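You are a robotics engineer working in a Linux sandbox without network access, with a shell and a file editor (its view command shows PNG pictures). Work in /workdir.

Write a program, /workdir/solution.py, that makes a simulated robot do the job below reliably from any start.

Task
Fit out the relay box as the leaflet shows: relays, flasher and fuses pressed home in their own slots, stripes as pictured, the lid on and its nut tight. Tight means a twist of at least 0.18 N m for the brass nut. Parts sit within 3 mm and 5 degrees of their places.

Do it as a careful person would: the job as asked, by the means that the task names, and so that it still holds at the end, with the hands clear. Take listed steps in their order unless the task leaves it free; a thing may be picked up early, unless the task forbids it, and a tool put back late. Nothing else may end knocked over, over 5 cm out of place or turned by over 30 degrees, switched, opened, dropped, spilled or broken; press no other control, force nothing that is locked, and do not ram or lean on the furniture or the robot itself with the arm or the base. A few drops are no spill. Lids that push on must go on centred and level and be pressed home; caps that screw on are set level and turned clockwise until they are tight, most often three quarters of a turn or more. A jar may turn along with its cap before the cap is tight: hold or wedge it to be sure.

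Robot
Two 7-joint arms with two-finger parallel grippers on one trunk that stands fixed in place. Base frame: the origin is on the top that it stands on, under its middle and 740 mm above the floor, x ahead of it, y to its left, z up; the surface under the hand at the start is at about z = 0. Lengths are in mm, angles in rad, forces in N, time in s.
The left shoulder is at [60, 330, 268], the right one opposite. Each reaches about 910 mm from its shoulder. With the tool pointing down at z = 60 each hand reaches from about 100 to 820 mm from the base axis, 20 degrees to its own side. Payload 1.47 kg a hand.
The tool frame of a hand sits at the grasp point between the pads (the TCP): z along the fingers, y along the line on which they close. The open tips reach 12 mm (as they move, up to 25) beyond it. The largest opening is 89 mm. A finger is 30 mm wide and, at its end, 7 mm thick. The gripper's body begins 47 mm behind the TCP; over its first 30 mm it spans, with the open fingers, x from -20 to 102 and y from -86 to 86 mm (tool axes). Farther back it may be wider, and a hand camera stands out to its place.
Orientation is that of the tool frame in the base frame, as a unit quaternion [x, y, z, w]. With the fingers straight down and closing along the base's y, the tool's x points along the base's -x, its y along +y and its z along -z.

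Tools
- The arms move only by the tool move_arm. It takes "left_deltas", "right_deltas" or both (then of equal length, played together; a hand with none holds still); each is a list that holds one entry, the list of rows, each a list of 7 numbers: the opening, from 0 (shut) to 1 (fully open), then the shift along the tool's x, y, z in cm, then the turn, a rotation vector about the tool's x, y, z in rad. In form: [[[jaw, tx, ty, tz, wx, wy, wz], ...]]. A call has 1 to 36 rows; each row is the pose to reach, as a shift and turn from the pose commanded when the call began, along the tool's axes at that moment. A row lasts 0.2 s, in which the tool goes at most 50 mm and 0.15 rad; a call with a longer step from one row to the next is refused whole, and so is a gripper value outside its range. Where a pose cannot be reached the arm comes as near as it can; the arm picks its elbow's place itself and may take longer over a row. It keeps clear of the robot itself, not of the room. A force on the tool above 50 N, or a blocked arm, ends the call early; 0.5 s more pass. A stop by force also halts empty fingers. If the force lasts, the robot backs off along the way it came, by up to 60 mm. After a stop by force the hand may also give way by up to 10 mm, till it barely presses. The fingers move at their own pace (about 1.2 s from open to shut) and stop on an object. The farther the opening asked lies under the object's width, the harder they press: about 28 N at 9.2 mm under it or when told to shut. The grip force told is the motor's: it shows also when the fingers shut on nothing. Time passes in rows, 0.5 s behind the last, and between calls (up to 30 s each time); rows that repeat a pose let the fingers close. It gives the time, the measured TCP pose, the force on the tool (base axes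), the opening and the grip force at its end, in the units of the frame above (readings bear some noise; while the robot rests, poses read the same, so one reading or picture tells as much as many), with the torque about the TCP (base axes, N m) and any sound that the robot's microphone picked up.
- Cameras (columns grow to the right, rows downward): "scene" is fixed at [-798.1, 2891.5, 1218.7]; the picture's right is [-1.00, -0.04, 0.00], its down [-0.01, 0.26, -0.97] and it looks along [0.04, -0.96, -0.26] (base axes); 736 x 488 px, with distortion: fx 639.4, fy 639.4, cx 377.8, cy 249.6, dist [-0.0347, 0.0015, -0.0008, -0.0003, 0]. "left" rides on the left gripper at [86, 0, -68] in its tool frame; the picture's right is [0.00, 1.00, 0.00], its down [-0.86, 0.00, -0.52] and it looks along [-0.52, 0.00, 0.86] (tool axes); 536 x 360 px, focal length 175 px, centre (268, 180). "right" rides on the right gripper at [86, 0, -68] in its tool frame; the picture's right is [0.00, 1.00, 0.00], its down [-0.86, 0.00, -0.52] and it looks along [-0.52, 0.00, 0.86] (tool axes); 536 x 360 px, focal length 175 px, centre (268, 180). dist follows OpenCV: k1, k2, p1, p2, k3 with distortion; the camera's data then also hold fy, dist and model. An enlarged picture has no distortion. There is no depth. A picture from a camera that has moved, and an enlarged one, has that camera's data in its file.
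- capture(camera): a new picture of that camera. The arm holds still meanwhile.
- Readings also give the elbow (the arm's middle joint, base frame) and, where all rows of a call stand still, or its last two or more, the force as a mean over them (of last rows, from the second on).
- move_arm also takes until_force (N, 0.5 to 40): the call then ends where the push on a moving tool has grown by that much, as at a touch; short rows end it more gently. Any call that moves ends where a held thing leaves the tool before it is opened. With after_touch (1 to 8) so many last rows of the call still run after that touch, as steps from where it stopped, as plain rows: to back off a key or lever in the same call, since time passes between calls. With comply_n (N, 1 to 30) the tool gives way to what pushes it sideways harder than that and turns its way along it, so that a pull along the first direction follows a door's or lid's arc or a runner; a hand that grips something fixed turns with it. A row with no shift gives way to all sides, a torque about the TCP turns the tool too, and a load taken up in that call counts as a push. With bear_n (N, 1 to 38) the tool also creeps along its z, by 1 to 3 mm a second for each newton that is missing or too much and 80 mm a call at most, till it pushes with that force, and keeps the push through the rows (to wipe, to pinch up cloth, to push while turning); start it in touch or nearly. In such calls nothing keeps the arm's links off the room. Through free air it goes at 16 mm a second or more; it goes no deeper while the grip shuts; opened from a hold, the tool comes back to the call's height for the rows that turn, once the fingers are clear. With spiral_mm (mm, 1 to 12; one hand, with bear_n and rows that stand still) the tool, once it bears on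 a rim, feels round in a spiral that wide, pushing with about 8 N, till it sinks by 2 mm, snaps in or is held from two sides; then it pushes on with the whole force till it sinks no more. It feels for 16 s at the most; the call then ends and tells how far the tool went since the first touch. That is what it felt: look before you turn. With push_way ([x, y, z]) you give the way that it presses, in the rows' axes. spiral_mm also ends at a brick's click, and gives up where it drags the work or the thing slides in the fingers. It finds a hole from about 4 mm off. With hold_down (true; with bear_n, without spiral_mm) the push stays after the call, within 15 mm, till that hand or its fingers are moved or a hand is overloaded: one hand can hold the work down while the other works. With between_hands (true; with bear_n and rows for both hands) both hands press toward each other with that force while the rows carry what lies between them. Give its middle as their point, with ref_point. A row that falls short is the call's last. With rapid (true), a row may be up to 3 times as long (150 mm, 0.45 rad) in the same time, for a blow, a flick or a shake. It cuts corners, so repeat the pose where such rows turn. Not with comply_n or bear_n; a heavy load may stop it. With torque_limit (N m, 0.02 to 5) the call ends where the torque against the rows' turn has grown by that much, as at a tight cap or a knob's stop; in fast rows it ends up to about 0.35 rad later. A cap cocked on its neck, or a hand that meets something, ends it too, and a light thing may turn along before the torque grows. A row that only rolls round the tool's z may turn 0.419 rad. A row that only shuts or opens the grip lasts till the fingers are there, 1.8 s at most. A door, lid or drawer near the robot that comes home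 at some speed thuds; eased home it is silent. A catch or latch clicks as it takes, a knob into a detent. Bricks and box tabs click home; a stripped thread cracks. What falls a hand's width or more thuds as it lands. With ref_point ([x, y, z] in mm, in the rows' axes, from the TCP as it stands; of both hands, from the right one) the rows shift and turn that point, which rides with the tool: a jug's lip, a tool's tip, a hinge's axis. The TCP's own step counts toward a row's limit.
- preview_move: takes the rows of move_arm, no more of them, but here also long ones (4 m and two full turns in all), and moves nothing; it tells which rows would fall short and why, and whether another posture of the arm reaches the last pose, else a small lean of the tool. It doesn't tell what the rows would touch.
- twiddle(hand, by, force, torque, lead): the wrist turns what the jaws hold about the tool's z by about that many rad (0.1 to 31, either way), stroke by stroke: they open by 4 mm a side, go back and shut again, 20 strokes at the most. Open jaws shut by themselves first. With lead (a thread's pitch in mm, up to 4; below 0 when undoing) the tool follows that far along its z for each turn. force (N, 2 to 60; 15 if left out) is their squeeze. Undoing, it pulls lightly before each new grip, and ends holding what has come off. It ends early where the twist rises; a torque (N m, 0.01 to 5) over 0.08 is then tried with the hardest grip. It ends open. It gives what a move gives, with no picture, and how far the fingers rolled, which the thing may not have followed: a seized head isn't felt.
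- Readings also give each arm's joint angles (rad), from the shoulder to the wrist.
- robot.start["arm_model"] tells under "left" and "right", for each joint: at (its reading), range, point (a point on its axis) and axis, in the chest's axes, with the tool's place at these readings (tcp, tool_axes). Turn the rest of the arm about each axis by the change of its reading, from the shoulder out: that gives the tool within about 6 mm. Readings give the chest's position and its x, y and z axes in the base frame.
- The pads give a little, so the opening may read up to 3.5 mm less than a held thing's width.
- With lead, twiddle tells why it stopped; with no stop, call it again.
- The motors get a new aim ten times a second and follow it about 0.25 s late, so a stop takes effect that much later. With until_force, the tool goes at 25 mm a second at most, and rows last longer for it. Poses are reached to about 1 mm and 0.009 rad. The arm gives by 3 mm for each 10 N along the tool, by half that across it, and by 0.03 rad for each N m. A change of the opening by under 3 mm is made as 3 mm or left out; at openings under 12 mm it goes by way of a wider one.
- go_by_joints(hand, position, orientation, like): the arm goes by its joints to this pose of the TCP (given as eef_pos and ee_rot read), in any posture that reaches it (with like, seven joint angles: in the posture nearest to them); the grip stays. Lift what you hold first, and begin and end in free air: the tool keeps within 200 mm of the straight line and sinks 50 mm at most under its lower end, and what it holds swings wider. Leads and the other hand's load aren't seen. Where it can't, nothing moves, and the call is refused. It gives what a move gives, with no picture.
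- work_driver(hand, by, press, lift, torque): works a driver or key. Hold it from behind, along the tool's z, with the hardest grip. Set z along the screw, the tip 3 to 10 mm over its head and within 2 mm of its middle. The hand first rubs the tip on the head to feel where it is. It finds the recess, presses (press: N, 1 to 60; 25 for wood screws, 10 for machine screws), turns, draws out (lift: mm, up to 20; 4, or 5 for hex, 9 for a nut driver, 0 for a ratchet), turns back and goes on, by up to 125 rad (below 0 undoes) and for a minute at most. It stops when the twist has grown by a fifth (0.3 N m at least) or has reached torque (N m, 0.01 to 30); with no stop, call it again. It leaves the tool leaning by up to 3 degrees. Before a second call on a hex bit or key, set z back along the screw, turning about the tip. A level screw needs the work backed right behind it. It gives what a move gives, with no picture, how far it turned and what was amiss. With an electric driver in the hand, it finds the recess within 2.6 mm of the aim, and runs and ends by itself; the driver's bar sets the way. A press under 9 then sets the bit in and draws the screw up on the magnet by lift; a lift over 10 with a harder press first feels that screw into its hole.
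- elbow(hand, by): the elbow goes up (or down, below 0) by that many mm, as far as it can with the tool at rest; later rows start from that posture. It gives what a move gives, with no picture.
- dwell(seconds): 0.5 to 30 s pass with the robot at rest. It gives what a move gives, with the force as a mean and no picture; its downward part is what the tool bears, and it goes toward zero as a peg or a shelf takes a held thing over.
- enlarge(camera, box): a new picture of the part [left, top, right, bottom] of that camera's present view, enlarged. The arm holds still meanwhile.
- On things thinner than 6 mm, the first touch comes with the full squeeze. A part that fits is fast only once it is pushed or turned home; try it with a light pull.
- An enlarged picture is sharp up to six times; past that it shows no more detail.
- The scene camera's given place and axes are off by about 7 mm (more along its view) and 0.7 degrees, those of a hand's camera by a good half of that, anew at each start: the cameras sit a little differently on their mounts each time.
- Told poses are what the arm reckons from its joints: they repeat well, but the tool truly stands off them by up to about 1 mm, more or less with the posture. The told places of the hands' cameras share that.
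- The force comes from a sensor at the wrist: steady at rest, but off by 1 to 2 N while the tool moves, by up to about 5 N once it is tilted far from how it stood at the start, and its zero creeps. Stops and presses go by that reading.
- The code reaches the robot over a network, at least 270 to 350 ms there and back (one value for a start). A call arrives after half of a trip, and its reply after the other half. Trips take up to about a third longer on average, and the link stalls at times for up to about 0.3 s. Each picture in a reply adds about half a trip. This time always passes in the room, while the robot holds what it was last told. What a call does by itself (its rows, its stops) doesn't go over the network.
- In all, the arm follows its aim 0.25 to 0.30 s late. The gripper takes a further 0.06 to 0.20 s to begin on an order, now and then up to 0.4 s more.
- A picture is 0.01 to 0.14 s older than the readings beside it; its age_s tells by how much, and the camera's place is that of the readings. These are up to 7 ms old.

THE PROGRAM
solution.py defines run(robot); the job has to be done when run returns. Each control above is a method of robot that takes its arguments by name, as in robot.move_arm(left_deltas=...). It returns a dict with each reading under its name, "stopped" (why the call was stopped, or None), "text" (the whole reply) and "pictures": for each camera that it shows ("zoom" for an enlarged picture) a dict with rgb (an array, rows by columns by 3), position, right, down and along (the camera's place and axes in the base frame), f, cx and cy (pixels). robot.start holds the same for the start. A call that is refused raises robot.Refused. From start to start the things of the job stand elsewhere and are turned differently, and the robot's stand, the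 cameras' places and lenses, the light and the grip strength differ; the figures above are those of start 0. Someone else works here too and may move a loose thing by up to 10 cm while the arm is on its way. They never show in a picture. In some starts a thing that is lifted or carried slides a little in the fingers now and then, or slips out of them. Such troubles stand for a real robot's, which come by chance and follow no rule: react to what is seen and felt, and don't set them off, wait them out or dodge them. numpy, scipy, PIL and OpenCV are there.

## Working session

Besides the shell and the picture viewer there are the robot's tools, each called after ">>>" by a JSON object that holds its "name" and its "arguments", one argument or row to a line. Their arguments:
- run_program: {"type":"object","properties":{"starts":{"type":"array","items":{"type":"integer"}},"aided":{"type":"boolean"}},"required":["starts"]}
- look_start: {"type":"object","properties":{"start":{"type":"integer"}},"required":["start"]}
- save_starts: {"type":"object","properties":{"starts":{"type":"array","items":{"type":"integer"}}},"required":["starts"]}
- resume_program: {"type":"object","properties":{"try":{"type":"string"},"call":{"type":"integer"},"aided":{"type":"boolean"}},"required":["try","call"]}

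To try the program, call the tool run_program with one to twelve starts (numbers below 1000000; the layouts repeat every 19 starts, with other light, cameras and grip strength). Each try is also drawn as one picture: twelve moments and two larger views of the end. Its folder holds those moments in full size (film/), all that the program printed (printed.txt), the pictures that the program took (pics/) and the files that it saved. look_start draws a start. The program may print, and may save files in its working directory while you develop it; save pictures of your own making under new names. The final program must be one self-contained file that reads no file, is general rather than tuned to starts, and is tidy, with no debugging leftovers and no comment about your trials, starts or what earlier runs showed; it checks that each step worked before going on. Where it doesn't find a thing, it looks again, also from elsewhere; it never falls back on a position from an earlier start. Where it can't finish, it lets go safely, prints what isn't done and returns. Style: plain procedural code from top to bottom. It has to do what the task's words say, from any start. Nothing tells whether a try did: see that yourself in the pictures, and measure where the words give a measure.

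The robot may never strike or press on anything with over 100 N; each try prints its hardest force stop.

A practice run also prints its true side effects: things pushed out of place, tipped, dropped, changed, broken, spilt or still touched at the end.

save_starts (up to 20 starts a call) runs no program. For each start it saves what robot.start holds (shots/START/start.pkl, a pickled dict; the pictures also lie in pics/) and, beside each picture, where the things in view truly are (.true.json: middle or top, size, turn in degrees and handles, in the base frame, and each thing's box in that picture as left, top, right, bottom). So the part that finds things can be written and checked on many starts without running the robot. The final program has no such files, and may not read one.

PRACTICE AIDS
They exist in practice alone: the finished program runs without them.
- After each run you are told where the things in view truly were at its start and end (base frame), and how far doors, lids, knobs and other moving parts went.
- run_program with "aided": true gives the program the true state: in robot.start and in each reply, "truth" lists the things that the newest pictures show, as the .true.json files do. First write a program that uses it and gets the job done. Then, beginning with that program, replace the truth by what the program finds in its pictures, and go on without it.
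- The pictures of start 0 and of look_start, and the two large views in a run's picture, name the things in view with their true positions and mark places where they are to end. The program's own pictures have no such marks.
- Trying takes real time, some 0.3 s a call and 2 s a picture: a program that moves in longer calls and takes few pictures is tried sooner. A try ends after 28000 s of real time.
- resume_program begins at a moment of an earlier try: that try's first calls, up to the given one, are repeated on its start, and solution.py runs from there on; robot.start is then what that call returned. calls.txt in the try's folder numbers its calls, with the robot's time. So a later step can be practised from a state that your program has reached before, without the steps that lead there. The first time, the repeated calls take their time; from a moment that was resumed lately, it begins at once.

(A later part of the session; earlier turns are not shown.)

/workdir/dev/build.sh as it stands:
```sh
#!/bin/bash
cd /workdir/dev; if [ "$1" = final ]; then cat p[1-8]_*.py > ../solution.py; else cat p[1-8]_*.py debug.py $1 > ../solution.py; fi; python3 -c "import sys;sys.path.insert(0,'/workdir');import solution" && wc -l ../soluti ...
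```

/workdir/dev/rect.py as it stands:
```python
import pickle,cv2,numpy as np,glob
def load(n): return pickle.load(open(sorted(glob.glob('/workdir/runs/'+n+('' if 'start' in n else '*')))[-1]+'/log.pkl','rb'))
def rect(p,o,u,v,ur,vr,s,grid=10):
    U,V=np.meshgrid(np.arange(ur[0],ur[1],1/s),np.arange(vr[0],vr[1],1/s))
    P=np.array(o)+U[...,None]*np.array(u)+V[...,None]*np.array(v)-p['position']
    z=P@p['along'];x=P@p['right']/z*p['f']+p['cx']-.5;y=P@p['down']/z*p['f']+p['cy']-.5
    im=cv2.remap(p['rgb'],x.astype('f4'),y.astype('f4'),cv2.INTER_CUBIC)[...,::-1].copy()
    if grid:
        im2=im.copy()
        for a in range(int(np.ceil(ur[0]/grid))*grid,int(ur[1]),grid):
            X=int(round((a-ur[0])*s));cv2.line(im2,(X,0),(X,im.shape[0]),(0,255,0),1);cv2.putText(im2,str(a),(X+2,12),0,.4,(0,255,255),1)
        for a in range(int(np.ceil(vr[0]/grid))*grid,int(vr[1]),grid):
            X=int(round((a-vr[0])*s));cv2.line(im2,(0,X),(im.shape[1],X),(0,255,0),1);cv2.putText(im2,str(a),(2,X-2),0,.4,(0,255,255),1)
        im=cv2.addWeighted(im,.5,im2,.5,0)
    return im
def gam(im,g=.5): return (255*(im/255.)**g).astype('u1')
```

```bash
cd /workdir && cat dev/p7_plan.py dev/p8_work.py
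```

```text
# ---------------------------------------------------------------- choosing grips
# A grip is the tool's pose in the part's frame.  Choices are weighed by costs.

GAPS = (2.5, 4.5)


def tightness(room):
    return 5 * np.exp(-np.maximum(room, -5) / 1.2)


def hold_at(shape, yaw, bite, opening):
    return shift(z=shape["height"] - bite + tip_depth(opening)) @ down((0, 0, 0), yaw)


def holds(shape):
    """The grips in which a part can be fitted: cost, grip and width."""
    for less in (0, 2.5):
        for yaw in shape["holds"]:
            across = 2 * shape["half"][(yaw // 90 + 1) % 2]
            yield 0.2 * less, hold_at(shape, yaw, shape["bite"] - less, across), across


def seatings(hand, shape, grip, across, seat):
    """The turns of its seat into which a part so held can go, each after its cost."""
    seats = [seat @ turn("z", twin) for twin in shape["twins"]]
    tools = [S["box"] @ T @ grip for T in seats]
    room = clearance(gripper(across + 5), tools, obstacles())
    return sorted(((0.3 * tightness(gap) + effort(hand, tool), T)
                   for gap, tool, T in zip(room, tools, seats)), key=lambda way: way[0])


def laid(shape, grip, rest):
    """The part at rest on z = 0, or tipped a little if that spares the tool a steep lean."""
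    tool = rest @ grip
    tip = np.radians(np.clip(lean(tool) - 42, 0, 27))
    T = pose(spin(unit(np.cross(tool[:3, 2], (0, 0, -1))) * tip)) @ rest
    return shift(z=-corners(placed(T, shape["blocks"]))[:, 2].min()) @ T


def pick_costs(part, grips, blocks):
    """Fingers may come nearer to what the part lies on than to what stands beside it."""
    tools = part["T"] @ grips
    room = np.minimum(clearance(blocks, shift(z=2.3) @ tools, obstacles(but=part)),
                      clearance(blocks, grips, part["shape"]["blocks"]))
    costs = tightness(room) + (lean(tools[0]) / 40) ** 2
    for missed in S["missed"]:
        costs += 2.5 * ((norm(tools[:, :3, 3] - missed[:3, 3], axis=1) < 10)
                        & (np.abs(tools[:, :3, 1] @ missed[:3, 1]) > 0.9))
    return costs


def onward_costs(shape, grips, across):
    """The costs of passing a part so held to the other hand, and of setting it down."""
    fingers = gripper(across)[:-4]
    passing = np.min([1 + cost + tightness(clearance(fingers, grips,
                                                     placed(hold, gripper(wide + 15)[:-4])))
                      for cost, hold, wide in holds(shape) if hold[1, 0] < 0.01], axis=0)
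    laying = np.full(len(grips), 99.0)
    for rest in shape["layings"]:
        tools = laid(shape, grips[0], rest) @ grips
        if lean(tools[0]) < 53:
            room = clearance(fingers, shift(z=2.3) @ tools, [TABLE])
            laying = np.minimum(laying, 2.5 + tightness(room) + (lean(tools[0]) / 80) ** 2)
    return passing, laying


def other_grips(part):
    """The best grip for each pinch and slant: cost, grip, width, gap and what follows it."""
    for pinch in part["shape"]["pinches"]:
        for slant in range(0, 360, 15):
            D, across = pinch["T"] @ turn("y", slant), pinch["width"]
            if lean(part["T"] @ D) > 48:
                continue
            x, _, z = (pinch["spots"] @ turn("y", slant)[:3, :3]).T
            places = grid(span(24, 2), z.min() + pinch["cover"] + np.arange(0, 9, 0.75))
            spare = np.minimum(15 - np.abs(x - places[:, :1]), places[:, 1:] - z).max(1)
            spare -= pinch["cover"] - 1e-6
            grips = np.array([D @ shift(u, 0, depth - tip_depth(across)) for u, depth in places])
            keep = (spare >= 0) & (clearance(gripper(across)[:2], part["T"] @ grips,
                                             fixtures()[:2]) > -0.5)
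            if not keep.any():
                continue
            grips, spare = grips[keep], spare[keep]
            picking = np.array([pick_costs(part, grips, gripper(across + 2 * gap)[:-4])
                                for gap in GAPS])
            keep = picking.min(0) < 11
            if not keep.any():
                continue
            grips, spare, picking = grips[keep], spare[keep], picking[:, keep]
            onward = np.array(onward_costs(part["shape"], grips, across))
            costs = picking.min(0) + onward.min(0) + 0.6 * np.exp(-spare / 2)
            k = costs.argmin()
            for flip in (0, 180):
                yield (costs[k] - picking[:, k].min(), grips[k] @ turn("z", flip), across,
                       GAPS[picking[:, k].argmin()], ("pass", "lay")[onward[:, k].argmin()])


def weighed(part, seat, grips):
    """Plans to pick the part up in these grips, with either hand, the best first."""
    plans = []
    for cost, grip, across, gap, then in grips:
        tool = part["T"] @ grip
        cost += pick_costs(part, grip[None], gripper(across + 2 * gap))[0]
        for rank, hand in enumerate(hands_for(tool[:3, 3])):
            total = cost + 1.2 * rank + effort(hand, tool)
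            if then == "fit":
                total += seatings(hand, part["shape"], grip, across, seat)[0][0]
            plans.append({"cost": total, "hand": hand, "grip": grip, "width": across, "gap": gap,
                          "then": then})
    return sorted(plans, key=lambda plan: plan["cost"])


def pick_plans(part, seat):
    """Plans to pick a part up; those in which it can be fitted at once come first, if good."""
    direct = weighed(part, seat, [(cost, grip, across, gap, "fit")
                                  for cost, grip, across in holds(part["shape"]) for gap in GAPS
                                  if lean(part["T"] @ grip) < 58])
    yield from (plan for plan in direct[:8] if plan["cost"] < 2.5)
    yield from sorted(direct + weighed(part, seat, other_grips(part)),
                      key=lambda plan: plan["cost"])[:60]


def easiest(part, seat):
    """The part itself or, if it is hemmed in, a neighbour that is better moved away first."""
    def cost(part):
        return next(pick_plans(part, seat), {"cost": 99})["cost"]

    if cost(part) < 6.5:
        return part
    near = [each for each in S["loose"] if norm(place_of(each) - place_of(part)) < 55]
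    return min(near, key=lambda each: cost(each) + 2.5 * (each is not part))


def meetings(giver, grip, hold):
    """Poses for a part to change hands in, with each tool leaning in from its own side."""
    half = np.arccos(np.clip(grip[:3, 2] @ hold[:3, 2], -1, 1)) / 2
    across = np.sin(half) * side_of(giver)
    R = Rotation.align_vectors([(0, -across, -np.cos(half)), (0, across, -np.cos(half)), (0, 0, 1)],
                               [grip[:3, 2], hold[:3, 2], grip[:3, 0]], [1, 1, 0.01])[0]
    x, y = max(S["box"][0, 3] - 110, 215), S["box"][1, 3]
    for cost, place in ((0, (x, y, 150)), (0.6, (x + 50, y, 210))):
        for yaw in span(40, 20):
            yield cost + abs(yaw) / 100, shift(*place) @ turn("z", yaw) @ pose(R.as_matrix())


# ---------------------------------------------------------------- handling parts

def lower(hand, distance, **options):
    return move(hand, shift(z=-distance) @ S["aim"][hand], **options)


def reach_in(hand, T):
    """Goes gently to T; tells whether nothing was in the way."""
    if move(hand, T, step=5, until_force=6):
        return True
    short = norm((tcp(hand) - T)[:3, 3])
    advance(hand, -0.7)
    return short < 2.5


def grip_part(hand, across):
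    return -4.5 < set_jaws(hand, 0) - across < 3


def let_go(hand, gap):
    held, S["held"][hand] = S["held"][hand], None
    set_jaws(hand, min(FULL_OPENING, held["width"] + 2 * gap))


def measure_grip(hand):
    """Looks how the part sits in the fingers, in which it may have slid or swung."""
    held, tool = S["held"][hand], tcp(hand)
    shape, T = held["shape"], tool @ inv(held["grip"])
    centre = middle(shape, T)
    view = look(hand, centre, 22 + max(shape["half"]))
    offsets = grid(span(10, 1), [0], span(10, 1)) @ tool[:3, :3].T
    swung = [slid([view], shape, about(centre, pose(spin(tool[:3, 1] * angle))) @ T, offsets)
             for angle in np.radians(span(40, 5))]
    fits = [refine([view], shape, guess, (3, 0.7, 3, 0.5, 6, 0.5), tool)
            for guess in best(swung, 3)]
    T, score = refine([view], shape, T, (3, 0.7, 0.7, 0.3, 0.3, 0.3), tool)
    T, score = max([(T, score + 0.07)] + fits, key=lambda fit: fit[1])
    if score < 0.4:
        raise Trouble("the %s does not sit properly in the fingers" % held["kind"])
    held["grip"] = inv(T) @ tool
    return view


def pick_up(part, seat):
    """Picks a measured part up in the best way that is open; gives the plan that it took."""
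    for plan in pick_plans(part, seat):
        hand, opening = plan["hand"], plan["width"] + 2 * plan["gap"]
        tool = part["T"] @ plan["grip"]
        park(other(hand))
        path = plan["cost"] < 14 and route(hand, tool @ shift(z=-55), opening, then=tool)
        if path:
            break
    else:
        raise Trouble("there is no way to get at the %s" % part["kind"])
    follow(hand, path, opening)
    shape, spread = part["shape"], (2, 2, 0.2, 0.2, 0.2, 2)
    view = look(hand, place_of(part), 25 + max(shape["half"]))
    T, score = refine([view], shape, part["T"], spread)
    if score < 0.35 or norm(middle(shape, T) - place_of(part)) > 4:
        S["missed"].append(tool)
        raise Trouble("the %s is not where it was" % part["kind"])
    part["T"] = refine(part["views"] + [view, view], shape, T, spread)[0]
    if not (reach_in(hand, part["T"] @ plan["grip"]) and grip_part(hand, plan["width"])):
        S["missed"].append(tool)
        set_jaws(hand, opening)
        raise Trouble("the fingers missed the %s" % part["kind"])
    forget(part)
    S["held"][hand] = dict(part, grip=inv(part["T"]) @ tcp(hand), width=plan["width"])
    if not (lower(hand, -20, step=7) and lower(hand, -25)):
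        raise Trouble("the %s is caught on something" % part["kind"])
    return plan


def set_down(hand):
    """Leaves the held part on a free spot of the board."""
    held = S["held"][hand]
    shape, grip = held["shape"], held["grip"]
    blocks, around = hand_blocks(hand), obstacles()[2:] + PEDESTALS
    spots = apply(S["box"], grid(np.arange(-140, 71, 30), span(330, 30),
                                 [BOARD_HEIGHT - DECK_HEIGHT]))
    spots = spots[norm(np.abs(spots[:, :2]) - PEDESTALS[0][0][:2, 3], axis=1) > 220]
    as_held = pose((down((0, 0, 0)) @ inv(grip))[:3, :3])
    ways = []
    for rank, rest in enumerate([*shape["layings"], as_held]):
        T = laid(shape, grip, rest)
        floor = clearance(gripper(held["width"])[:-4], [T @ grip], [TABLE])[0]
        if lean(T @ grip) < 58 and floor > -2.5:
            tools = [shift(*spot) @ turn("z", yaw) @ T @ grip
                     for spot in spots for yaw in range(0, 360, 60)]
            rooms = clearance(blocks, tools, around).clip(max=30)
            ways += [(5 * (rest is as_held) + lean(tool) / 60 - room / 10 + effort(hand, tool)
                      + norm((tool - tcp(hand))[:2, 3]) / 400, tool)
                     for tool, room in zip(tools, rooms) if room > 8]
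    for _, tool in sorted(ways, key=lambda way: way[0])[:60:3]:
        path = route(hand, shift(z=45) @ tool, then=tool)
        if path:
            follow(hand, path)
            if reach_in(hand, shift(z=0.5) @ tool):
                let_go(hand, 4)
                S["hints"].insert(0, (held["kind"], middle(shape, tool @ inv(grip))))
                advance(hand, -50)
                return
            lower(hand, -45)
    raise Trouble("there is no room to set the %s down" % held["kind"])


def hand_over(giver, seat):
    """Passes the held part to the other hand, which takes it so that it can be fitted."""
    taker, held = other(giver), S["held"][giver]
    shape, ways = held["shape"], []
    for cost, hold, across in holds(shape):
        room = clearance(gripper(held["width"]), [held["grip"]], placed(hold, gripper(across + 15)))
        cost += tightness(room[0]) + seatings(taker, shape, hold, across, seat)[0][0]
        ways += [(cost + more + effort(giver, T @ held["grip"]) + effort(taker, T @ hold),
                  T, hold, across) for more, T in meetings(giver, held["grip"], hold)]
    for cost, T, hold, across in sorted(ways, key=lambda way: way[0])[:12]:
        if cost < 9 and travel(giver, [T @ held["grip"]]):
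            first = measure_grip(giver)
            T = tcp(giver) @ inv(held["grip"])
            if travel(taker, [T @ hold @ shift(z=-85)], across + 15):
                break
    else:
        raise Trouble("the hands cannot pass the %s" % held["kind"])
    advance(taker, 50)
    second = look(taker, middle(shape, T), 22 + max(shape["half"]))
    T = refine([first, second, second], shape, T, (1.5, 1.5, 1.5, 1, 1, 1))[0]
    if not (reach_in(taker, T @ hold) and grip_part(taker, across)):
        set_jaws(taker, across + 15)
        advance(taker, -85)
        raise Trouble("the %s hand missed the %s" % (taker, held["kind"]))
    S["held"][taker] = dict(held, grip=inv(T) @ tcp(taker), width=across)
    let_go(giver, 8)
    advance(giver, -85)
    park(giver)
    return taker


def fetch(kind, seat):
    """Gets a part of this kind into a hand, held ready for its seat; gives that hand."""
    for _ in range(5):
        part = find(kind)
        chosen = easiest(part, seat)
        plan = pick_up(chosen, seat)
        if chosen is part and plan["then"] == "fit":
            return plan["hand"]
        measure_grip(plan["hand"])
        if chosen is part and plan["then"] == "pass":
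            return hand_over(plan["hand"], seat)
        set_down(plan["hand"])
    raise Trouble("the %s cannot be taken the right way up" % kind)


# ---------------------------------------------------------------- fitting parts

def hover(hand, seat, height):
    """Lines the held part up at a height over its seat, by sight; gives the seat's pose."""
    held = S["held"][hand]
    shape, high = held["shape"], height + held["shape"]["pins"] + 14
    for _, seat in seatings(hand, shape, held["grip"], held["width"], seat)[:4]:
        T = S["boxes"][hand] @ seat
        path = route(hand, shift(z=high) @ T @ held["grip"], then=T @ held["grip"])
        if path:
            break
    else:
        raise Trouble("the %s hand cannot reach the seat" % hand)
    follow(hand, path)
    for _ in range(4):
        measure_grip(hand)
        view = look(hand, (S["box"] @ seat)[:3, 3] * (1, 1, 0) + (0, 0, DECK_HEIGHT), 65)
        view["hide"] += placed(tcp(hand) @ inv(held["grip"]), shape["solid"])
        box, score = refine([view], DECK, S["boxes"][hand], (2, 2, 0.5, 0.1, 0.1, 0.5))
        if score > 0.3:
            T = box @ seat
        goal = shift(z=height) @ T @ held["grip"]
        if norm((goal - tcp(hand))[:3, 3]) < 1.5:
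            break
        follow(hand, line(S["aim"][hand], shift(z=max(0, (tcp(hand) - goal)[2, 3])) @ goal))
        follow(hand, line(S["aim"][hand], goal, step=20))
    return T


def press(hand, limit):
    """Pushes straight down, giving way sideways, until a snap or until the force is at the limit.

    Gives the tool's pose under that push, and eases off.
    """
    tare, snaps = force(hand), S["snaps"]
    lower(hand, 35, step=3, until_force=5)
    aim = S["aim"][hand]
    for _ in range(20):
        load = force(hand) - tare
        if load[2] > limit - 1.5 or S["snaps"] > snaps:
            break
        aim = shift(*np.clip(0.25 * load[:2], -1.5, 1.5),
                    -np.clip((limit - load[2]) / 3, 0.8, 4)) @ aim
        if not play(hand, [aim]):
            break
        S["aim"][hand] = aim
    pressed = tcp(hand)
    play(hand, [pressed])
    return pressed


def insert(hand, seat, entry, push):
    """Puts the held part into or onto its seat, which it first meets entry mm above home."""
    held = S["held"][hand]
    for _ in range(3):
        T = hover(hand, seat, entry + 7)
        move(hand, shift(z=entry + 3) @ T @ held["grip"])
        for feeling in (False, True):
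            if feeling:
                play(hand, [S["aim"][hand]] * 3, bear_n=min(push, 15), spiral_mm=3)
            if (inv(T) @ press(hand, push) @ inv(held["grip"]))[2, 3] < entry - 4.5:
                let_go(hand, 2.5)
                S["fitted"].append(dict(held, T=S["box"] @ seat))
                return T
        lower(hand, -15)
    raise Trouble("the %s does not go in" % held["kind"])


def feel_top(hand, shape, T, push, spots=((0, 0),)):
    """Presses on a part's top with shut fingers; gives how high it stands above the pose T."""
    yaw = min(shape["holds"], key=lambda yaw: abs(wrapped(
        heading(T @ down((0, 0, 0), yaw)) - heading(tcp(hand)))))
    heights = []
    for spot in spots:
        tool = T @ shift(*spot) @ hold_at(shape, yaw, 0, 0)
        lower(hand, (tcp(hand) - tool)[2, 3] - 24)
        move(hand, shift(z=24) @ tool)
        set_jaws(hand, 0)
        lower(hand, 10)
        heights.append((press(hand, push) - tool)[2, 3])
    lower(hand, -30)
    return max(heights)


def fit_plug(kind, seat):
    hand = fetch(kind, seat)
    shape, snaps = KINDS[kind][0], S["snaps"]
    T = insert(hand, seat, shape["pins"], 32)
    for _ in range(3):
        height = feel_top(hand, shape, T, 14 if S["snaps"] > snaps else 46)
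        if -3 < height < 2:
            return
        snaps = S["snaps"]
    part = S["fitted"].pop()
    S["hints"].insert(0, (kind, place_of(part)))
    raise Trouble("the %s is not home" % kind)


def fit_lid(kind, seat):
    hand = fetch(kind, seat)
    T = insert(hand, seat, STUD_LENGTH - seat[2, 3], 25)
    for push in (30, 45, 45):
        if -3 < feel_top(hand, LID, T, push, ((0, 25), (0, -25))) < 2:
            return
    part = S["fitted"].pop()
    S["hints"].insert(0, (kind, place_of(part)))
    raise Trouble("the lid is not home")


def fit_nut(kind, seat):
    if S["fitted"][-1]["shape"] is NUT:
        hand = "right"
        T = S["boxes"][hand] @ seat
        park(other(hand))
        travel(hand, [shift(z=50) @ T @ hold_at(NUT, yaw, 0, 27) for yaw in (180, 270, 90)], 36)
    else:
        hand = fetch(kind, seat)
        T = insert(hand, seat, STUD_LENGTH - seat[2, 3], 8)
    for _ in range(8):
        set_jaws(hand, 36)
        move(hand, shift(*T[:3, 3]) @ hold_at(NUT, heading(tcp(hand)) + 180, 8.5, 27), step=10)
        reply = call("twiddle", hand=hand, by=20, force=20, torque=NUT_TORQUE, lead=1)
        S["aim"][hand], S["opening"][hand] = tcp(hand), width(hand)
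        if "torque asked for" in (reply["stopped"] or ""):
            if feel_top(hand, NUT, T, 6) < 2:
                return
            break
    raise Trouble("the nut is not tight")


def recover():
    """Draws both hands back and empties them."""
    for hand in sorted(HANDS, key=lambda hand: bool(S["held"][hand])):
        if S["held"][hand]:
            lower(hand, -35, step=10)
            set_down(hand)
        elif tcp(hand)[2, 3] < 200:
            advance(hand, -50)


def persist(step, kind, seat):
    """Carries a step out, starting it afresh when something goes wrong."""
    S["missed"] = []
    for attempt in range(8):
        try:
            if attempt:
                recover()
            return step(kind, seat)
        except Trouble as trouble:
            print("%s: %s" % (kind, trouble))
    raise Trouble("the %s could not be fitted" % kind)


def run(robot):
    steps = [(fit_plug, kind, seat) for kind, seat in PLUGS]
    steps += [(fit_lid, "lid", LID_SEAT), (fit_nut, "nut", NUT_SEAT)]
    try:
        begin(robot)
        while steps:
            persist(*steps[0])
            steps.pop(0)
    except Trouble as trouble:
        print("Stopped, as %s. Not done: %s." % (trouble, ", ".join(step[1] for step in steps)))
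    try:
        if S["boxes"]:
            recover()
            for hand in HANDS:
                park(hand)
    except Trouble as trouble:
        print("The hands are not clear, as %s." % trouble)
    if not steps:
        print("The relay box is fitted out.")
```

```bash
cd /workdir && cat dev/debug.py dev/n.sh dev/off.py dev/sheet.py; dev/build.sh
```

```text
# ======== development hooks
import pickle, time, traceback
np.set_printoptions(precision=2, suppress=True, linewidth=200)
LOG = []
def note(*a):
    with open('notes.txt', 'a') as f: print('[%.0f #%d]' % (S['reading']['time_s'], S.get('n', 0)), *a, file=f)
def brief(T):
    return '%s %s' % (np.round(T[:3, 3], 1), np.round(Rotation.from_matrix(T[:3, :3]).as_rotvec(degrees=True), 1))
def toolstr(T):
    return '%s l%.0f c%.0f' % (np.round(T[:3, 3], 1), lean(T), np.degrees(np.arctan2(-T[1, 0], -T[0, 0])))
def slim(part):
    return part and {k: v for k, v in part.items() if k not in ('views', 'shape')}
def state():
    d = {k: S.get(k) for k in ('mount_error', 'white', 'box', 'boxes', 'leaflet', 'hints', 'missed', 'aim', 'opening')}
    d.update(loose=[slim(p) for p in S['loose']], fitted=[slim(p) for p in S['fitted']], held={h: slim(p) for h, p in S['held'].items()},
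             reading={k: v for k, v in S['reading'].items() if k not in ('pictures', 'truth', 'arm_model')})
    return pickle.dumps(d)
_call = call
def call(control, **a):
    S['n'] = S.get('n', 0) + 1
    r = _call(control, **a)
    if r.get('truth'): S['truth_now'] = r['truth']
    extra = [l for l in r['text'].split('\n') if l and not l.startswith(('left_', 'right_', 'chest', 'time_s', 'left joints', 'right joints', 'head pan'))]
    opts = {k: v for k, v in a.items() if not k.endswith('deltas')}
    hand = a.get('hand') or a.get('camera') or ('left' if 'left_deltas' in a else 'right')
    if control in ('enlarge', 'capture'):
        p = dict(r['pictures']['zoom' if control == 'enlarge' else hand])
        p.update(name=[f.name for f in traceback.extract_stack() if f.name[0] != '<'][-3], hand=hand, tcp={h: tcp(h) for h in HANDS}, width={h: width(h) for h in HANDS}, truth=r.get('truth'), n=S['n'], state=state())
        LOG.append(p); note('pic', len(LOG) - 1, hand[0], p['name'])
    elif control == 'preview_move':
        if 'every row is in reach' not in r:
            row = a[hand + '_deltas'][0]; note('preview', hand[0], len(row), toolstr(S['aim'][hand] @ small(np.r_[np.array(row[-1][1:4]) * 10, row[-1][4:]])), *extra)
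    else:
        note(control if control != 'move_arm' else 'mv%d' % len(a[hand + '_deltas'][0]), hand[0], toolstr(tcp(hand)), 'F', r[hand + '_force'], 'w', width(hand), 'j7 %.1f' % r[hand + '_joint angles'][6], opts or '', *extra)
    return r
def hook(name, before=None, after=None):
    inner = globals()[name]
    def wrapper(*a, **k):
        t = time.process_time(); kept = before(*a, **k) if before else None
        try: r = inner(*a, **k)
        except Trouble as e:
            if not getattr(e, 'noted', 0): e.noted = 1; note('*TROUBLE in', name, e)
            raise
        if after: after(r, kept, time.process_time() - t, *a, **k)
        return r
    wrapper.__code__ = wrapper.__code__.replace(co_name='<hook>')
    globals()[name] = wrapper
def partstr(p): return '%s %s z%s m%.2f' % (p['kind'], np.round(place_of(p)), np.round(p['T'][:3, 2], 2), p['merit'])
hook('persist', lambda step, kind, seat: note('*STEP', kind, seat[:3, 3]))
hook('locate', None, lambda r, k, t, *a: note('locate', partstr(r), '%.1fs' % t))
hook('examine', None, lambda r, k, t, kind, p: note('*examine', kind, np.round(p), '->', r and partstr(r), '%.1fs' % t))
hook('survey', None, lambda r, k, t, h, st, kinds: note('*survey', h, st, '%.1fs' % t, '\n    ' + '\n    '.join(partstr(p) for p in S['loose'] if p['kind'] in kinds), '\n    hints', [(k, *np.round(p).astype(int).tolist()) for k, p in S['hints'] if k in kinds]))
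hook('calibrate', None, lambda r, k, t, h, *a: note('*calibrate', h, brief(r), brief(S['mount_error'][h])))
hook('find_leaflet', None, lambda r, *a: note('*leaflet', brief(r[0]), r[1]))
hook('find_box', None, lambda r, *a: note('*box', brief(r)))
hook('pick_up', None, lambda r, k, t, part, seat: note('*picked', part['kind'], r['hand'][0], r['then'], 'cost %.1f w%.0f gap%.1f' % (r['cost'], r['width'], r['gap']), toolstr(part['T'] @ r['grip'])))
hook('measure_grip', lambda h: S['held'][h]['grip'].copy(), lambda r, G, t, h: note('grip', 'mid', apply(inv(S['held'][h]['grip']), middle(S['held'][h]['shape'], np.eye(4))) - apply(inv(G), middle(S['held'][h]['shape'], np.eye(4))), 'rot', np.degrees(rotvec(inv(S['held'][h]['grip']) @ G)), 'score', np.round(S.get('scores', [])[-4:], 2)))
hook('refine', None, lambda r, *a, **k: S.setdefault('scores', []).append(r[1]))
hook('hover', None, lambda r, k, t, h, seat, height: note('hover', brief(inv(S['boxes'][h] @ seat) @ r), 'deck %.2f' % S['scores'][-1]))
hook('feel_top', None, lambda r, *a: note('*top %.1f' % r, 'snaps', S['snaps']))
hook('insert', None, lambda r, *a: note('*inserted', 'snaps', S['snaps']))
for _n in ('fit_plug', 'fit_lid', 'fit_nut', 'recover', 'hand_over', 'set_down', 'park'): hook(_n)
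_run = run
def run(robot):
    try:
        _run(robot)
    except Exception:
        note('*CRASH', traceback.format_exc()); print(traceback.format_exc()[-500:])
    finally:
        note('*END'); pickle.dump(LOG, open('log.pkl', 'wb'))
#!/bin/bash
# n.sh RUN FROM TO : compact notes
sed -n "${2:-1},${3:-9999}p" /workdir/runs/$1/notes.txt | sed -e 's/stopped in row \([0-9]*\) ([a-z]* hand): the force on the tool changed by as much as was asked; the commanded pose now lies on the row.s line, as far along as the tool got/TOUCH row\1/' -e 's/ head pan, tilt: [^]]*\]//' -e 's/  */ /g' -e 's/\[ /[/g' -e "s/{'until_force': \([0-9.]*\)}/uf\1/" -e 's/z\[-\?0\. -\?0\. -1\.\] //' | cut -c1-${4:-260}
import sys,pickle,time,glob;sys.path.insert(0,'/workdir/dev')
from rect import load,rect,gam
for f in sorted(glob.glob('/workdir/dev/p[0-9]_*.py')): exec(open(f).read())
np.set_printoptions(precision=2, suppress=True, linewidth=170)
def brief(T): return '%s %s' % (np.round(T[:3, 3], 1), np.round(Rotation.from_matrix(T[:3, :3]).as_rotvec(degrees=True), 1))
def draw(view,shape,T,sc=1.5,col=(0,255,0),g=1):
    im=cv2.resize(gam(view['rgb'],g)[...,::-1],None,fx=sc,fy=sc,interpolation=cv2.INTER_CUBIC).copy()
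    for sh,TT in (zip(shape,T) if isinstance(shape,list) else [(shape,T)]):
        for u in outline(view,sh,TT)[1]: cv2.circle(im,tuple(np.rint(((u+.5)*sc-.5)*8).astype(int)),8,col,-1,cv2.LINE_AA,3)
    return im
def crop(view,shape,T,half=28,size=400,g=.7,dots=True):
    M=inv(camera(view));c=apply(T,(0,0,(shape['height']-shape['pins']*(shape is not LID))/2));u=project(view,M,c);sc=size/2/(half*view['f']/apply(M,c)[2])
    A=np.array([[sc,0,size/2-sc*u[0]],[0,sc,size/2-sc*u[1]]])
    im=cv2.warpAffine(gam(view['rgb'],g)[...,::-1].copy(),A,(size,size),flags=cv2.INTER_CUBIC)
    if dots:
        for p in outline(view,shape,T)[1]: cv2.circle(im,tuple(np.rint((A@[*p,1])*8).astype(int)),8,(0,255,0),-1,cv2.LINE_AA,3)
    return im
def sheet(ims,cols=3):
    ims=list(ims)
    while len(ims)%cols: ims.append(ims[0]*0)
    cv2.imwrite('/workdir/v/a.png',np.vstack([np.hstack(ims[i:i+cols]) for i in range(0,len(ims),cols)]))
def views_of(run):
    L=load(run)
    V=[dict(make_view(p,p['hand']),name=p['name'],truth=p['truth'],tcp=p['tcp'],width=p['width'],state=p.get('state')) for p in L]
    for v in V: v['hide']=[b for h in HANDS for b in placed(v['tcp'][h],gripper(v['width'][h])[:-4])]
    return V
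def restore(v): S.update(pickle.loads(v['state']))
def setup(run,quiet=False):
    S['mount_error']={h:np.eye(4) for h in HANDS};S['white']={}
    V=views_of(run)
    c=[t for p in V for t in p['truth'] if t['name']=='relay box'][0]['centre']
    for h in HANDS:
        t=time.time()
        B=calibrate(h,[v for v in V if v['hand']==h and v['name'][:4] in ('deck','surv')],shift(c[0],c[1],58))
        X=S['mount_error'][h]
        if not quiet: print(run,h,X[:3,3],np.degrees(rotvec(X)),'box',B[:3,3]-[c[0],c[1],58],round(heading(B),2),round(time.time()-t,1))
    return V,B
def restore(v):
    S.update(pickle.loads(v['state']))
    for p in S['loose']+S['fitted']+[h for h in S['held'].values() if h]: p['shape']=KINDS[p['kind']][0]; p['views']=[]
    S.setdefault('arms',pickle.load(open('/workdir/shots/0/start.pkl','rb'))['arm_model'])
def views(run):
    V=views_of(run)
    for v in V:
        restore(v)
        if v['hand'] in S['boxes']: v['hide']+=fixtures()
        for p in S['fitted']: v['hide']+=placed(p['T'],p['shape']['solid'])
    return V
def partstr(p): return '%s %s z%s m%.2f' % (p['kind'], np.round(place_of(p)), np.round(p['T'][:3, 2], 2), p['merit'])
import sys,pickle,cv2,numpy as np,glob
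d=sorted(glob.glob('/workdir/runs/'+sys.argv[1]+('' if 'start' in sys.argv[1] else '*')))[-1]
L=pickle.load(open(d+'/log.pkl','rb'))
sel=sys.argv[2] if len(sys.argv)>2 else ':'
idx=eval('list(range(len(L)))['+sel+']') if ':' in sel else [int(x) for x in sel.split(',')]
cols=int(sys.argv[3]) if len(sys.argv)>3 else 3
sc=float(sys.argv[4]) if len(sys.argv)>4 else 1
ims=[]
for i in idx:
    im=cv2.resize(L[i]['rgb'][...,::-1],(int(536*sc),int(360*sc)),interpolation=cv2.INTER_CUBIC if sc>1 else cv2.INTER_AREA).copy()
    cv2.putText(im,f"{i} {L[i]['name']}",(4,14),0,.5,(0,255,255),1);ims.append(im)
while len(ims)%cols: ims.append(ims[0]*0)
cv2.imwrite('/workdir/v/a.png',np.vstack([np.hstack(ims[i:i+cols]) for i in range(0,len(ims),cols)]))
print(len(L))
1708 ../solution.py
```

>>> {"name": "run_program", "arguments": {
  "starts": [0,1,9,13],
  "aided": true
}}

```text
start 0: the program ran to its end; ended at 1585 s after 970 calls; force stops 0; side effects: none; picture: runs/010_start0/film.png
truly, at the start (base frame, mm): clear lid middle [357.0, -295.0, 43.0], turned -86.0 degrees; blade fuse middle [307.0, 266.0, 17.0], turned 77.0 degrees; blade fuse middle [314.0, 324.0, 17.0], turned 77.0 degrees; blade fuse middle [237.0, 100.0, 35.0], turned -90.0 degrees; blade fuse middle [426.0, 304.0, 17.0], turned -108.0 degrees; blade fuse middle [236.0, -12.0, 17.0], turned -70.0 degrees; blade fuse middle [300.0, 198.0, 17.0], turned -81.0 degrees; lamp relay middle [362.0, 275.0, 38.0], turned -90.0 degrees; lamp relay middle [362.0, 107.0, 38.0], turned 0.0 degrees; horn relay middle [362.0, 219.0, 38.0], turned -180.0 degrees; flasher can middle [362.0, 163.0, 41.0], turned -90.0 degrees; brass nut middle [201.0, -338.0, 20.0], turned 150.0 degrees; relay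 box middle [347.0, -50.0, 69.0], turned -90.0 degrees; wiring leaflet middle [580.0, -15.0, 133.0], turned -92.0 degrees; wiring board middle [312.0, -50.0, 15.0], turned -90.0 degrees; ignition coil box middle [302.0, 425.0, 28.0], turned -84.0 degrees
truly, at the end (base frame, mm): clear lid middle [349.0, -49.0, 80.0], turned -90.0 degrees; blade fuse middle [326.0, 22.0, 63.0], turned 90.0 degrees; blade fuse middle [326.0, -7.0, 63.0], turned -90.0 degrees; blade fuse middle [326.0, -94.0, 63.0], turned -90.0 degrees; blade fuse middle [326.0, -65.0, 63.0], turned 90.0 degrees; blade fuse middle [326.0, -36.0, 63.0], turned 90.0 degrees; blade fuse middle [326.0, -123.0, 63.0], turned 90.0 degrees; lamp relay middle [377.0, 19.0, 66.0], turned -89.0 degrees; lamp relay middle [377.0, -27.0, 66.0], turned -90.0 degrees; horn relay middle [377.0, -73.0, 66.0], turned -90.0 degrees; flasher can middle [377.0, -119.0, 69.0], turned -90.0 degrees; brass nut middle [348.0, -50.0, 118.0], turned 171.0 degrees; red tape gun middle [315.0, -525.0, 29.0], turned 0.0 degrees; ignition coil box middle [302.0, 425.0, 28.0], turned -84.0 degrees; brake cylinder middle [202.0, 420.0, 23.0], turned -102.0 degrees
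green fuse: the right hand missed the green fuse
blue fuse: the right hand missed the blue fuse
The relay box is fitted out.

start 1: the program ran to its end; ended at 2244 s after 1440 calls; force stops 0; side effects: none; picture: runs/010_start1/film.png
truly, at the start (base frame, mm): clear lid middle [293.0, -279.0, 43.0], turned 29.0 degrees; blade fuse middle [251.0, 33.0, 17.0], turned -2.0 degrees; blade fuse middle [308.0, 200.0, 17.0], turned -35.0 degrees; blade fuse middle [317.0, 304.0, 17.0], turned 14.0 degrees; blade fuse middle [442.0, 286.0, 17.0], turned 9.0 degrees; blade fuse middle [406.0, 291.0, 17.0], turned -160.0 degrees; blade fuse middle [410.0, 239.0, 17.0], turned -44.0 degrees; lamp relay middle [362.0, 275.0, 38.0], turned -90.0 degrees; lamp relay middle [362.0, 107.0, 38.0], turned 0.0 degrees; horn relay middle [362.0, 219.0, 38.0], turned -180.0 degrees; flasher can middle [362.0, 163.0, 41.0], turned -90.0 degrees; brass nut middle [208.0, -62.0, 20.0], turned -97.0 degrees; wiring leaflet middle [567.0, -31.0, 133.0], turned -90.0 degrees; relay box middle [347.0, -50.0, 69.0], turned -90.0 degrees; ignition coil box middle [302.0, 425.0, 28.0], turned -84.0 degrees; wiring board middle [312.0, -50.0, 15.0], turned -90.0 degrees
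truly, at the end (base frame, mm): clear lid middle [349.0, -51.0, 80.0], turned 90.0 degrees; blade fuse middle [326.0, 23.0, 63.0], turned 90.0 degrees; blade fuse middle [326.0, -6.0, 63.0], turned 90.0 degrees; blade fuse middle [326.0, -93.0, 63.0], turned 90.0 degrees; blade fuse middle [326.0, -64.0, 63.0], turned 90.0 degrees; blade fuse middle [326.0, -35.0, 63.0], turned -90.0 degrees; blade fuse middle [326.0, -122.0, 63.0], turned -90.0 degrees; lamp relay middle [377.0, 19.0, 66.0], turned -90.0 degrees; lamp relay middle [377.0, -27.0, 66.0], turned -90.0 degrees; horn relay middle [377.0, -73.0, 66.0], turned -89.0 degrees; flasher can middle [377.0, -119.0, 69.0], turned -90.0 degrees; brass nut middle [348.0, -50.0, 119.0], turned -71.0 degrees; red tape gun middle [315.0, -525.0, 29.0], turned 0.0 degrees; ignition coil box middle [302.0, 425.0, 28.0], turned -84.0 degrees; brake cylinder middle [202.0, 420.0, 23.0], turned -102.0 degrees
green fuse: the green fuse is not home
orange fuse: the fingers missed the orange fuse
orange fuse: the orange fuse cannot be taken the right way up
orange fuse: the orange fuse cannot be taken the right way up
orange fuse: the orange fuse cannot be taken the right way up
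orange fuse: the orange fuse cannot be taken the right way up
orange fuse: the orange fuse cannot be taken the right way up
yellow fuse: the right hand missed the yellow fuse
The relay box is fitted out.

start 9: the program ran to its end; ended at 1408 s after 1391 calls; force stops 0; side effects: rb fuse3 is still touched; picture: runs/010_start9/film.png
truly, at the start (base frame, mm): clear lid middle [277.0, -331.0, 43.0], turned -4.0 degrees; blade fuse middle [199.0, -31.0, 17.0], turned 1.0 degrees; blade fuse middle [265.0, 286.0, 17.0], turned 70.0 degrees; blade fuse middle [287.0, 372.0, 17.0], turned 97.0 degrees; blade fuse middle [187.0, 294.0, 35.0], turned -90.0 degrees; blade fuse middle [248.0, 329.0, 17.0], turned -67.0 degrees; blade fuse middle [369.0, 361.0, 17.0], turned 72.0 degrees; lamp relay middle [312.0, 325.0, 38.0], turned -90.0 degrees; lamp relay middle [312.0, 157.0, 38.0], turned 0.0 degrees; horn relay middle [312.0, 269.0, 38.0], turned 180.0 degrees; flasher can middle [312.0, 213.0, 41.0], turned -90.0 degrees; brass nut middle [113.0, 23.0, 13.0], turned -88.0 degrees; wiring leaflet middle [513.0, 4.0, 133.0], turned -91.0 degrees; relay box middle [297.0, 0.0, 69.0], turned -90.0 degrees; disc sander plug middle [750.0, 142.0, 200.0], turned 180.0 degrees; cordless polisher middle [850.0, -101.0, 294.0], turned -180.0 degrees
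truly, at the end (base frame, mm): clear lid middle [278.0, -331.0, 43.0], turned -4.0 degrees; blade fuse middle [276.0, 73.0, 63.0], turned -90.0 degrees; blade fuse middle [276.0, 44.0, 63.0], turned -90.0 degrees; blade fuse middle [276.0, 15.0, 63.0], turned 90.0 degrees; blade fuse middle [188.0, 295.0, 101.0], turned -92.0 degrees; blade fuse middle [161.0, 58.0, 17.0], turned 0.0 degrees; blade fuse middle [370.0, 362.0, 17.0], turned 72.0 degrees; lamp relay middle [328.0, 69.0, 67.0], turned -90.0 degrees; lamp relay middle [327.0, 23.0, 66.0], turned -90.0 degrees; horn relay middle [327.0, -23.0, 66.0], turned -91.0 degrees; flasher can middle [327.0, -69.0, 69.0], turned -90.0 degrees; brass nut middle [113.0, 23.0, 13.0], turned -88.0 degrees; brake cylinder middle [152.0, 470.0, 23.0], turned -102.0 degrees; ignition coil box middle [252.0, 475.0, 28.0], turned -84.0 degrees; wiring board middle [263.0, 0.0, 15.0], turned -90.0 degrees; relay box middle [298.0, 0.0, 69.0], turned -90.0 degrees
green fuse: the green fuse is not home
green fuse: the green fuse is not home
green fuse: the right hand missed the green fuse
blue fuse: the right hand cannot reach the seat
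blue fuse: there is no room to set the blue fuse down
blue fuse: there is no room to set the blue fuse down
blue fuse: there is no room to set the blue fuse down
blue fuse: there is no room to set the blue fuse down
blue fuse: there is no room to set the blue fuse down
blue fuse: there is no room to set the blue fuse down
blue fuse: there is no room to set the blue fuse down
Stopped, as the blue fuse could not be fitted. Not done: blue fuse, yellow fuse, red fuse, lid, nut.
The hands are not clear, as there is no room to set the blue fuse down.

start 13: the program ran to its end; ended at 1825 s after 1231 calls; force stops 1, the hardest at 78 N; side effects: rb fuse2 is still touched; picture: runs/010_start13/film.png
truly, at the start (base frame, mm): clear lid middle [361.0, -322.0, 43.0], turned -82.0 degrees; blade fuse middle [433.0, 261.0, 17.0], turned -41.0 degrees; blade fuse middle [432.0, 305.0, 17.0], turned 59.0 degrees; blade fuse middle [249.0, -54.0, 17.0], turned -170.0 degrees; blade fuse middle [267.0, 324.0, 15.0], turned 90.0 degrees; blade fuse middle [285.0, 215.0, 17.0], turned -104.0 degrees; blade fuse middle [315.0, 311.0, 17.0], turned 58.0 degrees; lamp relay middle [362.0, 275.0, 38.0], turned -90.0 degrees; lamp relay middle [362.0, 107.0, 38.0], turned 0.0 degrees; horn relay middle [362.0, 219.0, 38.0], turned -180.0 degrees; flasher can middle [362.0, 163.0, 41.0], turned -90.0 degrees; brass nut middle [215.0, -98.0, 20.0], turned 95.0 degrees; relay box middle [347.0, -50.0, 69.0], turned -90.0 degrees; wiring leaflet middle [573.0, -67.0, 133.0], turned -89.0 degrees; wiring board middle [312.0, -50.0, 15.0], turned -90.0 degrees; ignition coil box middle [302.0, 425.0, 28.0], turned -84.0 degrees
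truly, at the end (base frame, mm): clear lid middle [362.0, -322.0, 43.0], turned -82.0 degrees; blade fuse middle [326.0, 23.0, 63.0], turned 90.0 degrees; blade fuse middle [326.0, -6.0, 63.0], turned 90.0 degrees; blade fuse middle [230.0, -157.0, 75.0], turned -150.0 degrees; blade fuse middle [267.0, 327.0, 14.0], turned 90.0 degrees; blade fuse middle [205.0, 16.0, 17.0], turned -23.0 degrees; blade fuse middle [316.0, 311.0, 17.0], turned 58.0 degrees; lamp relay middle [377.0, 19.0, 66.0], turned -90.0 degrees; lamp relay middle [377.0, -27.0, 66.0], turned -90.0 degrees; horn relay middle [377.0, -73.0, 66.0], turned -90.0 degrees; flasher can middle [377.0, -119.0, 69.0], turned -90.0 degrees; brass nut middle [211.0, -102.0, 20.0], turned 95.0 degrees; relay box middle [348.0, -50.0, 69.0], turned -90.0 degrees; wiring board middle [313.0, -50.0, 15.0], turned -90.0 degrees; ignition coil box middle [302.0, 425.0, 28.0], turned -84.0 degrees; brake cylinder middle [202.0, 420.0, 23.0], turned -102.0 degrees
yellow fuse: the right hand did not get where it was sent
yellow fuse: there is no room to set the yellow fuse down
yellow fuse: there is no room to set the yellow fuse down
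yellow fuse: there is no room to set the yellow fuse down
yellow fuse: there is no room to set the yellow fuse down
yellow fuse: there is no room to set the yellow fuse down
yellow fuse: there is no room to set the yellow fuse down
yellow fuse: there is no room to set the yellow fuse down
Stopped, as the yellow fuse could not be fitted. Not done: yellow fuse, blue fuse, yellow fuse, red fuse, lid, nut.
The hands are not clear, as there is no room to set the yellow fuse down.
```

```bash
cd /workdir && grep -n '\*' runs/010_start0/notes.txt | sed -e 's/  */ /g' -e 's/\[ /[/g' | cut -c1-200
```

```text
4:[4 #3] *box [348. -52. 58.] [0. 0. 0.]
16:[24 #19] *calibrate right [347.9 -49.1 58. ] [0. 0. 0.1] [2.2 1.1 0.2] [0.1 0. -0.3]
26:[46 #33] *calibrate left [346.1 -49.5 58. ] [0. 0. 0.] [-0.9 -4. 5.8] [-0. -0.1 -0.1]
27:[46 #33] *leaflet [484.6 -13. -0.9] [0. 1.2 -1.7] 0.7029745630636797
33:[49 #39] *survey left ((55, 230, 370), 25, 17) 26.1s 
51:[85 #47] *survey right ((55, 230, 370), 25, 17) 14.0s 
64:[85 #47] *STEP black relay [29. 69. 0.]
75:[111 #54] *examine black relay [361. 275. 43.] -> black relay [361. 275. 43.] z[0. -0. 1.] m0.95 5.7s
82:[128 #61] *picked black relay l fit cost 0.3 w28 gap4.5 [361. 275. 68.3] l0 c90
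102:[147 #78] *inserted snaps 1
113:[160 #88] *top 0.9 snaps 1
114:[160 #88] *STEP black relay [29. 23. 0.]
125:[164 #93] *examine black relay [361. 107. 43.] -> black relay [361. 107. 43.] z[0. -0. 1.] m0.99 6.9s
132:[182 #100] *picked black relay l fit cost 0.3 w28 gap4.5 [361.2 107. 68.6] l0 c180
152:[202 #117] *inserted snaps 2
165:[216 #129] *top 0.7 snaps 2
166:[216 #129] *STEP purple relay [29. -23. 0.]
175:[222 #134] *examine purple relay [361. 219. 43.] -> purple relay [361. 219. 43.] z[0. 0. 1.] m1.00 3.9s
182:[238 #141] *picked purple relay l fit cost 0.6 w28 gap4.5 [361.3 219. 68.5] l0 c180
208:[266 #164] *inserted snaps 3
220:[279 #175] *top 1.3 snaps 3
221:[279 #175] *STEP flasher [29. -69. 0.]
230:[284 #180] *examine flasher [357. 163. 32.] -> flasher [361. 163. 46.] z[0. 0. 1.] m0.94 4.6s
237:[298 #187] *picked flasher l fit cost 0.2 w30 gap4.5 [361.3 163. 74.4] l0 c-90
257:[320 #204] *inserted snaps 4
270:[334 #216] *top 1.0 snaps 4
271:[334 #216] *STEP green fuse [-22. 72.5 0. ]
278:[339 #221] *examine green fuse [308. 260. 16.] -> green fuse [308. 260. 16.] z[0.39 -0.92 0. ] m0.88 1.9s
285:[352 #228] *picked green fuse l pass cost 2.6 w29 gap2.5 [301.5 276.5 36.6] l0 c-67
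298:[370 #240] *TROUBLE in hand_over the right hand missed the green fuse
312:[398 #255] *examine green fuse [216. -80. 20.] -> green fuse [204. -79. 16.] z[1. 0. -0.] m0.89 0.9s
319:[410 #262] *picked green fuse l pass cost 2.1 w29 gap4.5 [186.1 -79.3 37.4] l0 c0
358:[458 #298] *inserted snaps 5
370:[471 #309] *top 0.8 snaps 5
371:[471 #309] *STEP orange fuse [-22. 43.5 0. ]
378:[482 #316] *examine orange fuse [311. 318. 16.] -> orange fuse [312. 318. 16.] z[-0.37 -0.93 -0. ] m0.89 1.1s
389:[498 #327] *picked orange fuse l lay cost 3.8 w29 gap4.5 [316. 328.8 37.5] l0 c68
447:[603 #393] *examine orange fuse [206. -99. 16.] -> orange fuse [207. -98. 16.] z[-0.01 1. -0. ] m0.97 0.9s
454:[616 #400] *picked orange fuse r pass cost 2.3 w29 gap4.5 [206.9 -115.8 37.9] l0 c-90
488:[660 #432] *inserted snaps 6
500:[674 #443] *top 1.3 snaps 6
501:[674 #443] *STEP yellow fuse [-22. 14.5 0. ]
507:[678 #448] *examine yellow fuse [236. -6. 16.] -> yellow fuse [237. -6. 17.] z[0.27 0.96 -0. ] m0.92 1.0s
514:[692 #455] *picked yellow fuse l pass cost 2.3 w29 gap4.5 [231.6 -23.3 37.5] l0 c75
549:[741 #488] *inserted snaps 7
559:[752 #497] *top 0.5 snaps 7
560:[752 #497] *STEP blue fuse [-22. -14.5 0. ]
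567:[762 #504] *examine blue fuse [428. 299. 16.] -> blue fuse [429. 299. 16.] z[0.62 -0.78 -0. ] m0.92 0.9s
575:[774 #512] *picked blue fuse l pass cost 2.7 w29 gap2.5 [418. 313. 35.9] l0 c-51
588:[793 #524] *TROUBLE in hand_over the right hand missed the blue fuse
601:[821 #538] *examine blue fuse [211. -11. 20.] -> blue fuse [205. -21. 16.] z[0.51 0.86 -0. ] m0.90 0.9s
608:[833 #545] *picked blue fuse l pass cost 2.1 w29 gap4.5 [195.5 -36.9 37.4] l0 c59
675:[890 #610] *inserted snaps 8
686:[902 #620] *top 0.5 snaps 8
687:[902 #620] *STEP yellow fuse [-22. -43.5 0. ]
696:[914 #627] *examine yellow fuse [239. 100. 41.] -> yellow fuse [236. 100. 41.] z[-0. 0. 1.] m0.99 2.5s
703:[926 #634] *picked yellow fuse l fit cost 0.2 w9 gap4.5 [236.4 100.4 65.1] l0 c-0
724:[946 #652] *inserted snaps 9
735:[958 #662] *top 1.2 snaps 9
736:[958 #662] *STEP red fuse [-22. -72.5 0. ]
743:[964 #667] *examine red fuse [301. 204. 16.] -> red fuse [302. 204. 17.] z[0.48 0.88 0. ] m0.93 2.1s
750:[977 #674] *picked red fuse l pass cost 3.3 w29 gap2.5 [294.3 189.4 36. ] l0 c62
786:[1024 #708] *inserted snaps 10
796:[1035 #717] *top 0.5 snaps 10
797:[1035 #717] *STEP lid [0. 0. 43.]
804:[1039 #722] *examine lid [358. -294. 69.] -> lid [358. -295. 69.] z[-0. 0. 1.] m0.75 2.3s
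811:[1052 #729] *picked lid r fit cost 0.8 w40 gap4.5 [358.1 -294.6 89.2] l0 c94
834:[1078 #749] *inserted snaps 10
860:[1107 #774] *top 0.5 snaps 10
861:[1107 #774] *STEP nut [0. 0. 53.]
873:[1116 #781] *examine nut [383. 109. 36.] -> None 7.0s
909:[1140 #811] *examine nut [382. 166. 38.] -> None 8.3s
915:[1154 #816] *examine nut [246. 103. 42.] -> None 1.9s
923:[1159 #824] *survey left ((-40, 290, 300), 90, 15) 7.0s 
935:[1173 #829] *examine nut [362. 277. 37.] -> None 6.2s
946:[1185 #834] *examine nut [356. 220. 38.] -> None 7.7s
954:[1196 #839] *examine nut [356. 162. 38.] -> None 4.2s
964:[1205 #849] *survey right ((-40, 290, 300), 90, 15) 0.1s 
974:[1212 #857] *survey left ((-110, 170, 300), 170, 15) 6.5s 
986:[1225 #862] *examine nut [355. 268. 40.] -> None 7.6s
995:[1237 #867] *examine nut [355. 220. 42.] -> None 6.6s
1003:[1248 #872] *examine nut [351. 161. 39.] -> None 5.6s
1014:[1258 #877] *examine nut [343. 193. 38.] -> None 10.6s
1028:[1281 #892] *survey right ((-110, 170, 300), 170, 15) 9.1s 
1040:[1297 #897] *examine nut [404. -570. 9.] -> None 8.2s
1051:[1310 #902] *examine nut [310. -556. 12.] -> None 10.0s
1066:[1324 #907] *examine nut [362. -499. 7.] -> None 14.0s
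1078:[1342 #912] *examine nut [400. -503. 12.] -> None 8.2s
1084:[1355 #917] *examine nut [199. -340. 16.] -> nut [202. -337. 20.] z[-0. 0. 1.] m0.57 2.4s
1101:[1380 #935] *picked nut l fit cost 1.4 w27 gap4.5 [200.7 -337.4 42.5] l0 c50
1118:[1398 #949] *inserted snaps 10
1137:[1579 #967] *top 1.1 snaps 10
1140:[1584 #970] *END
```

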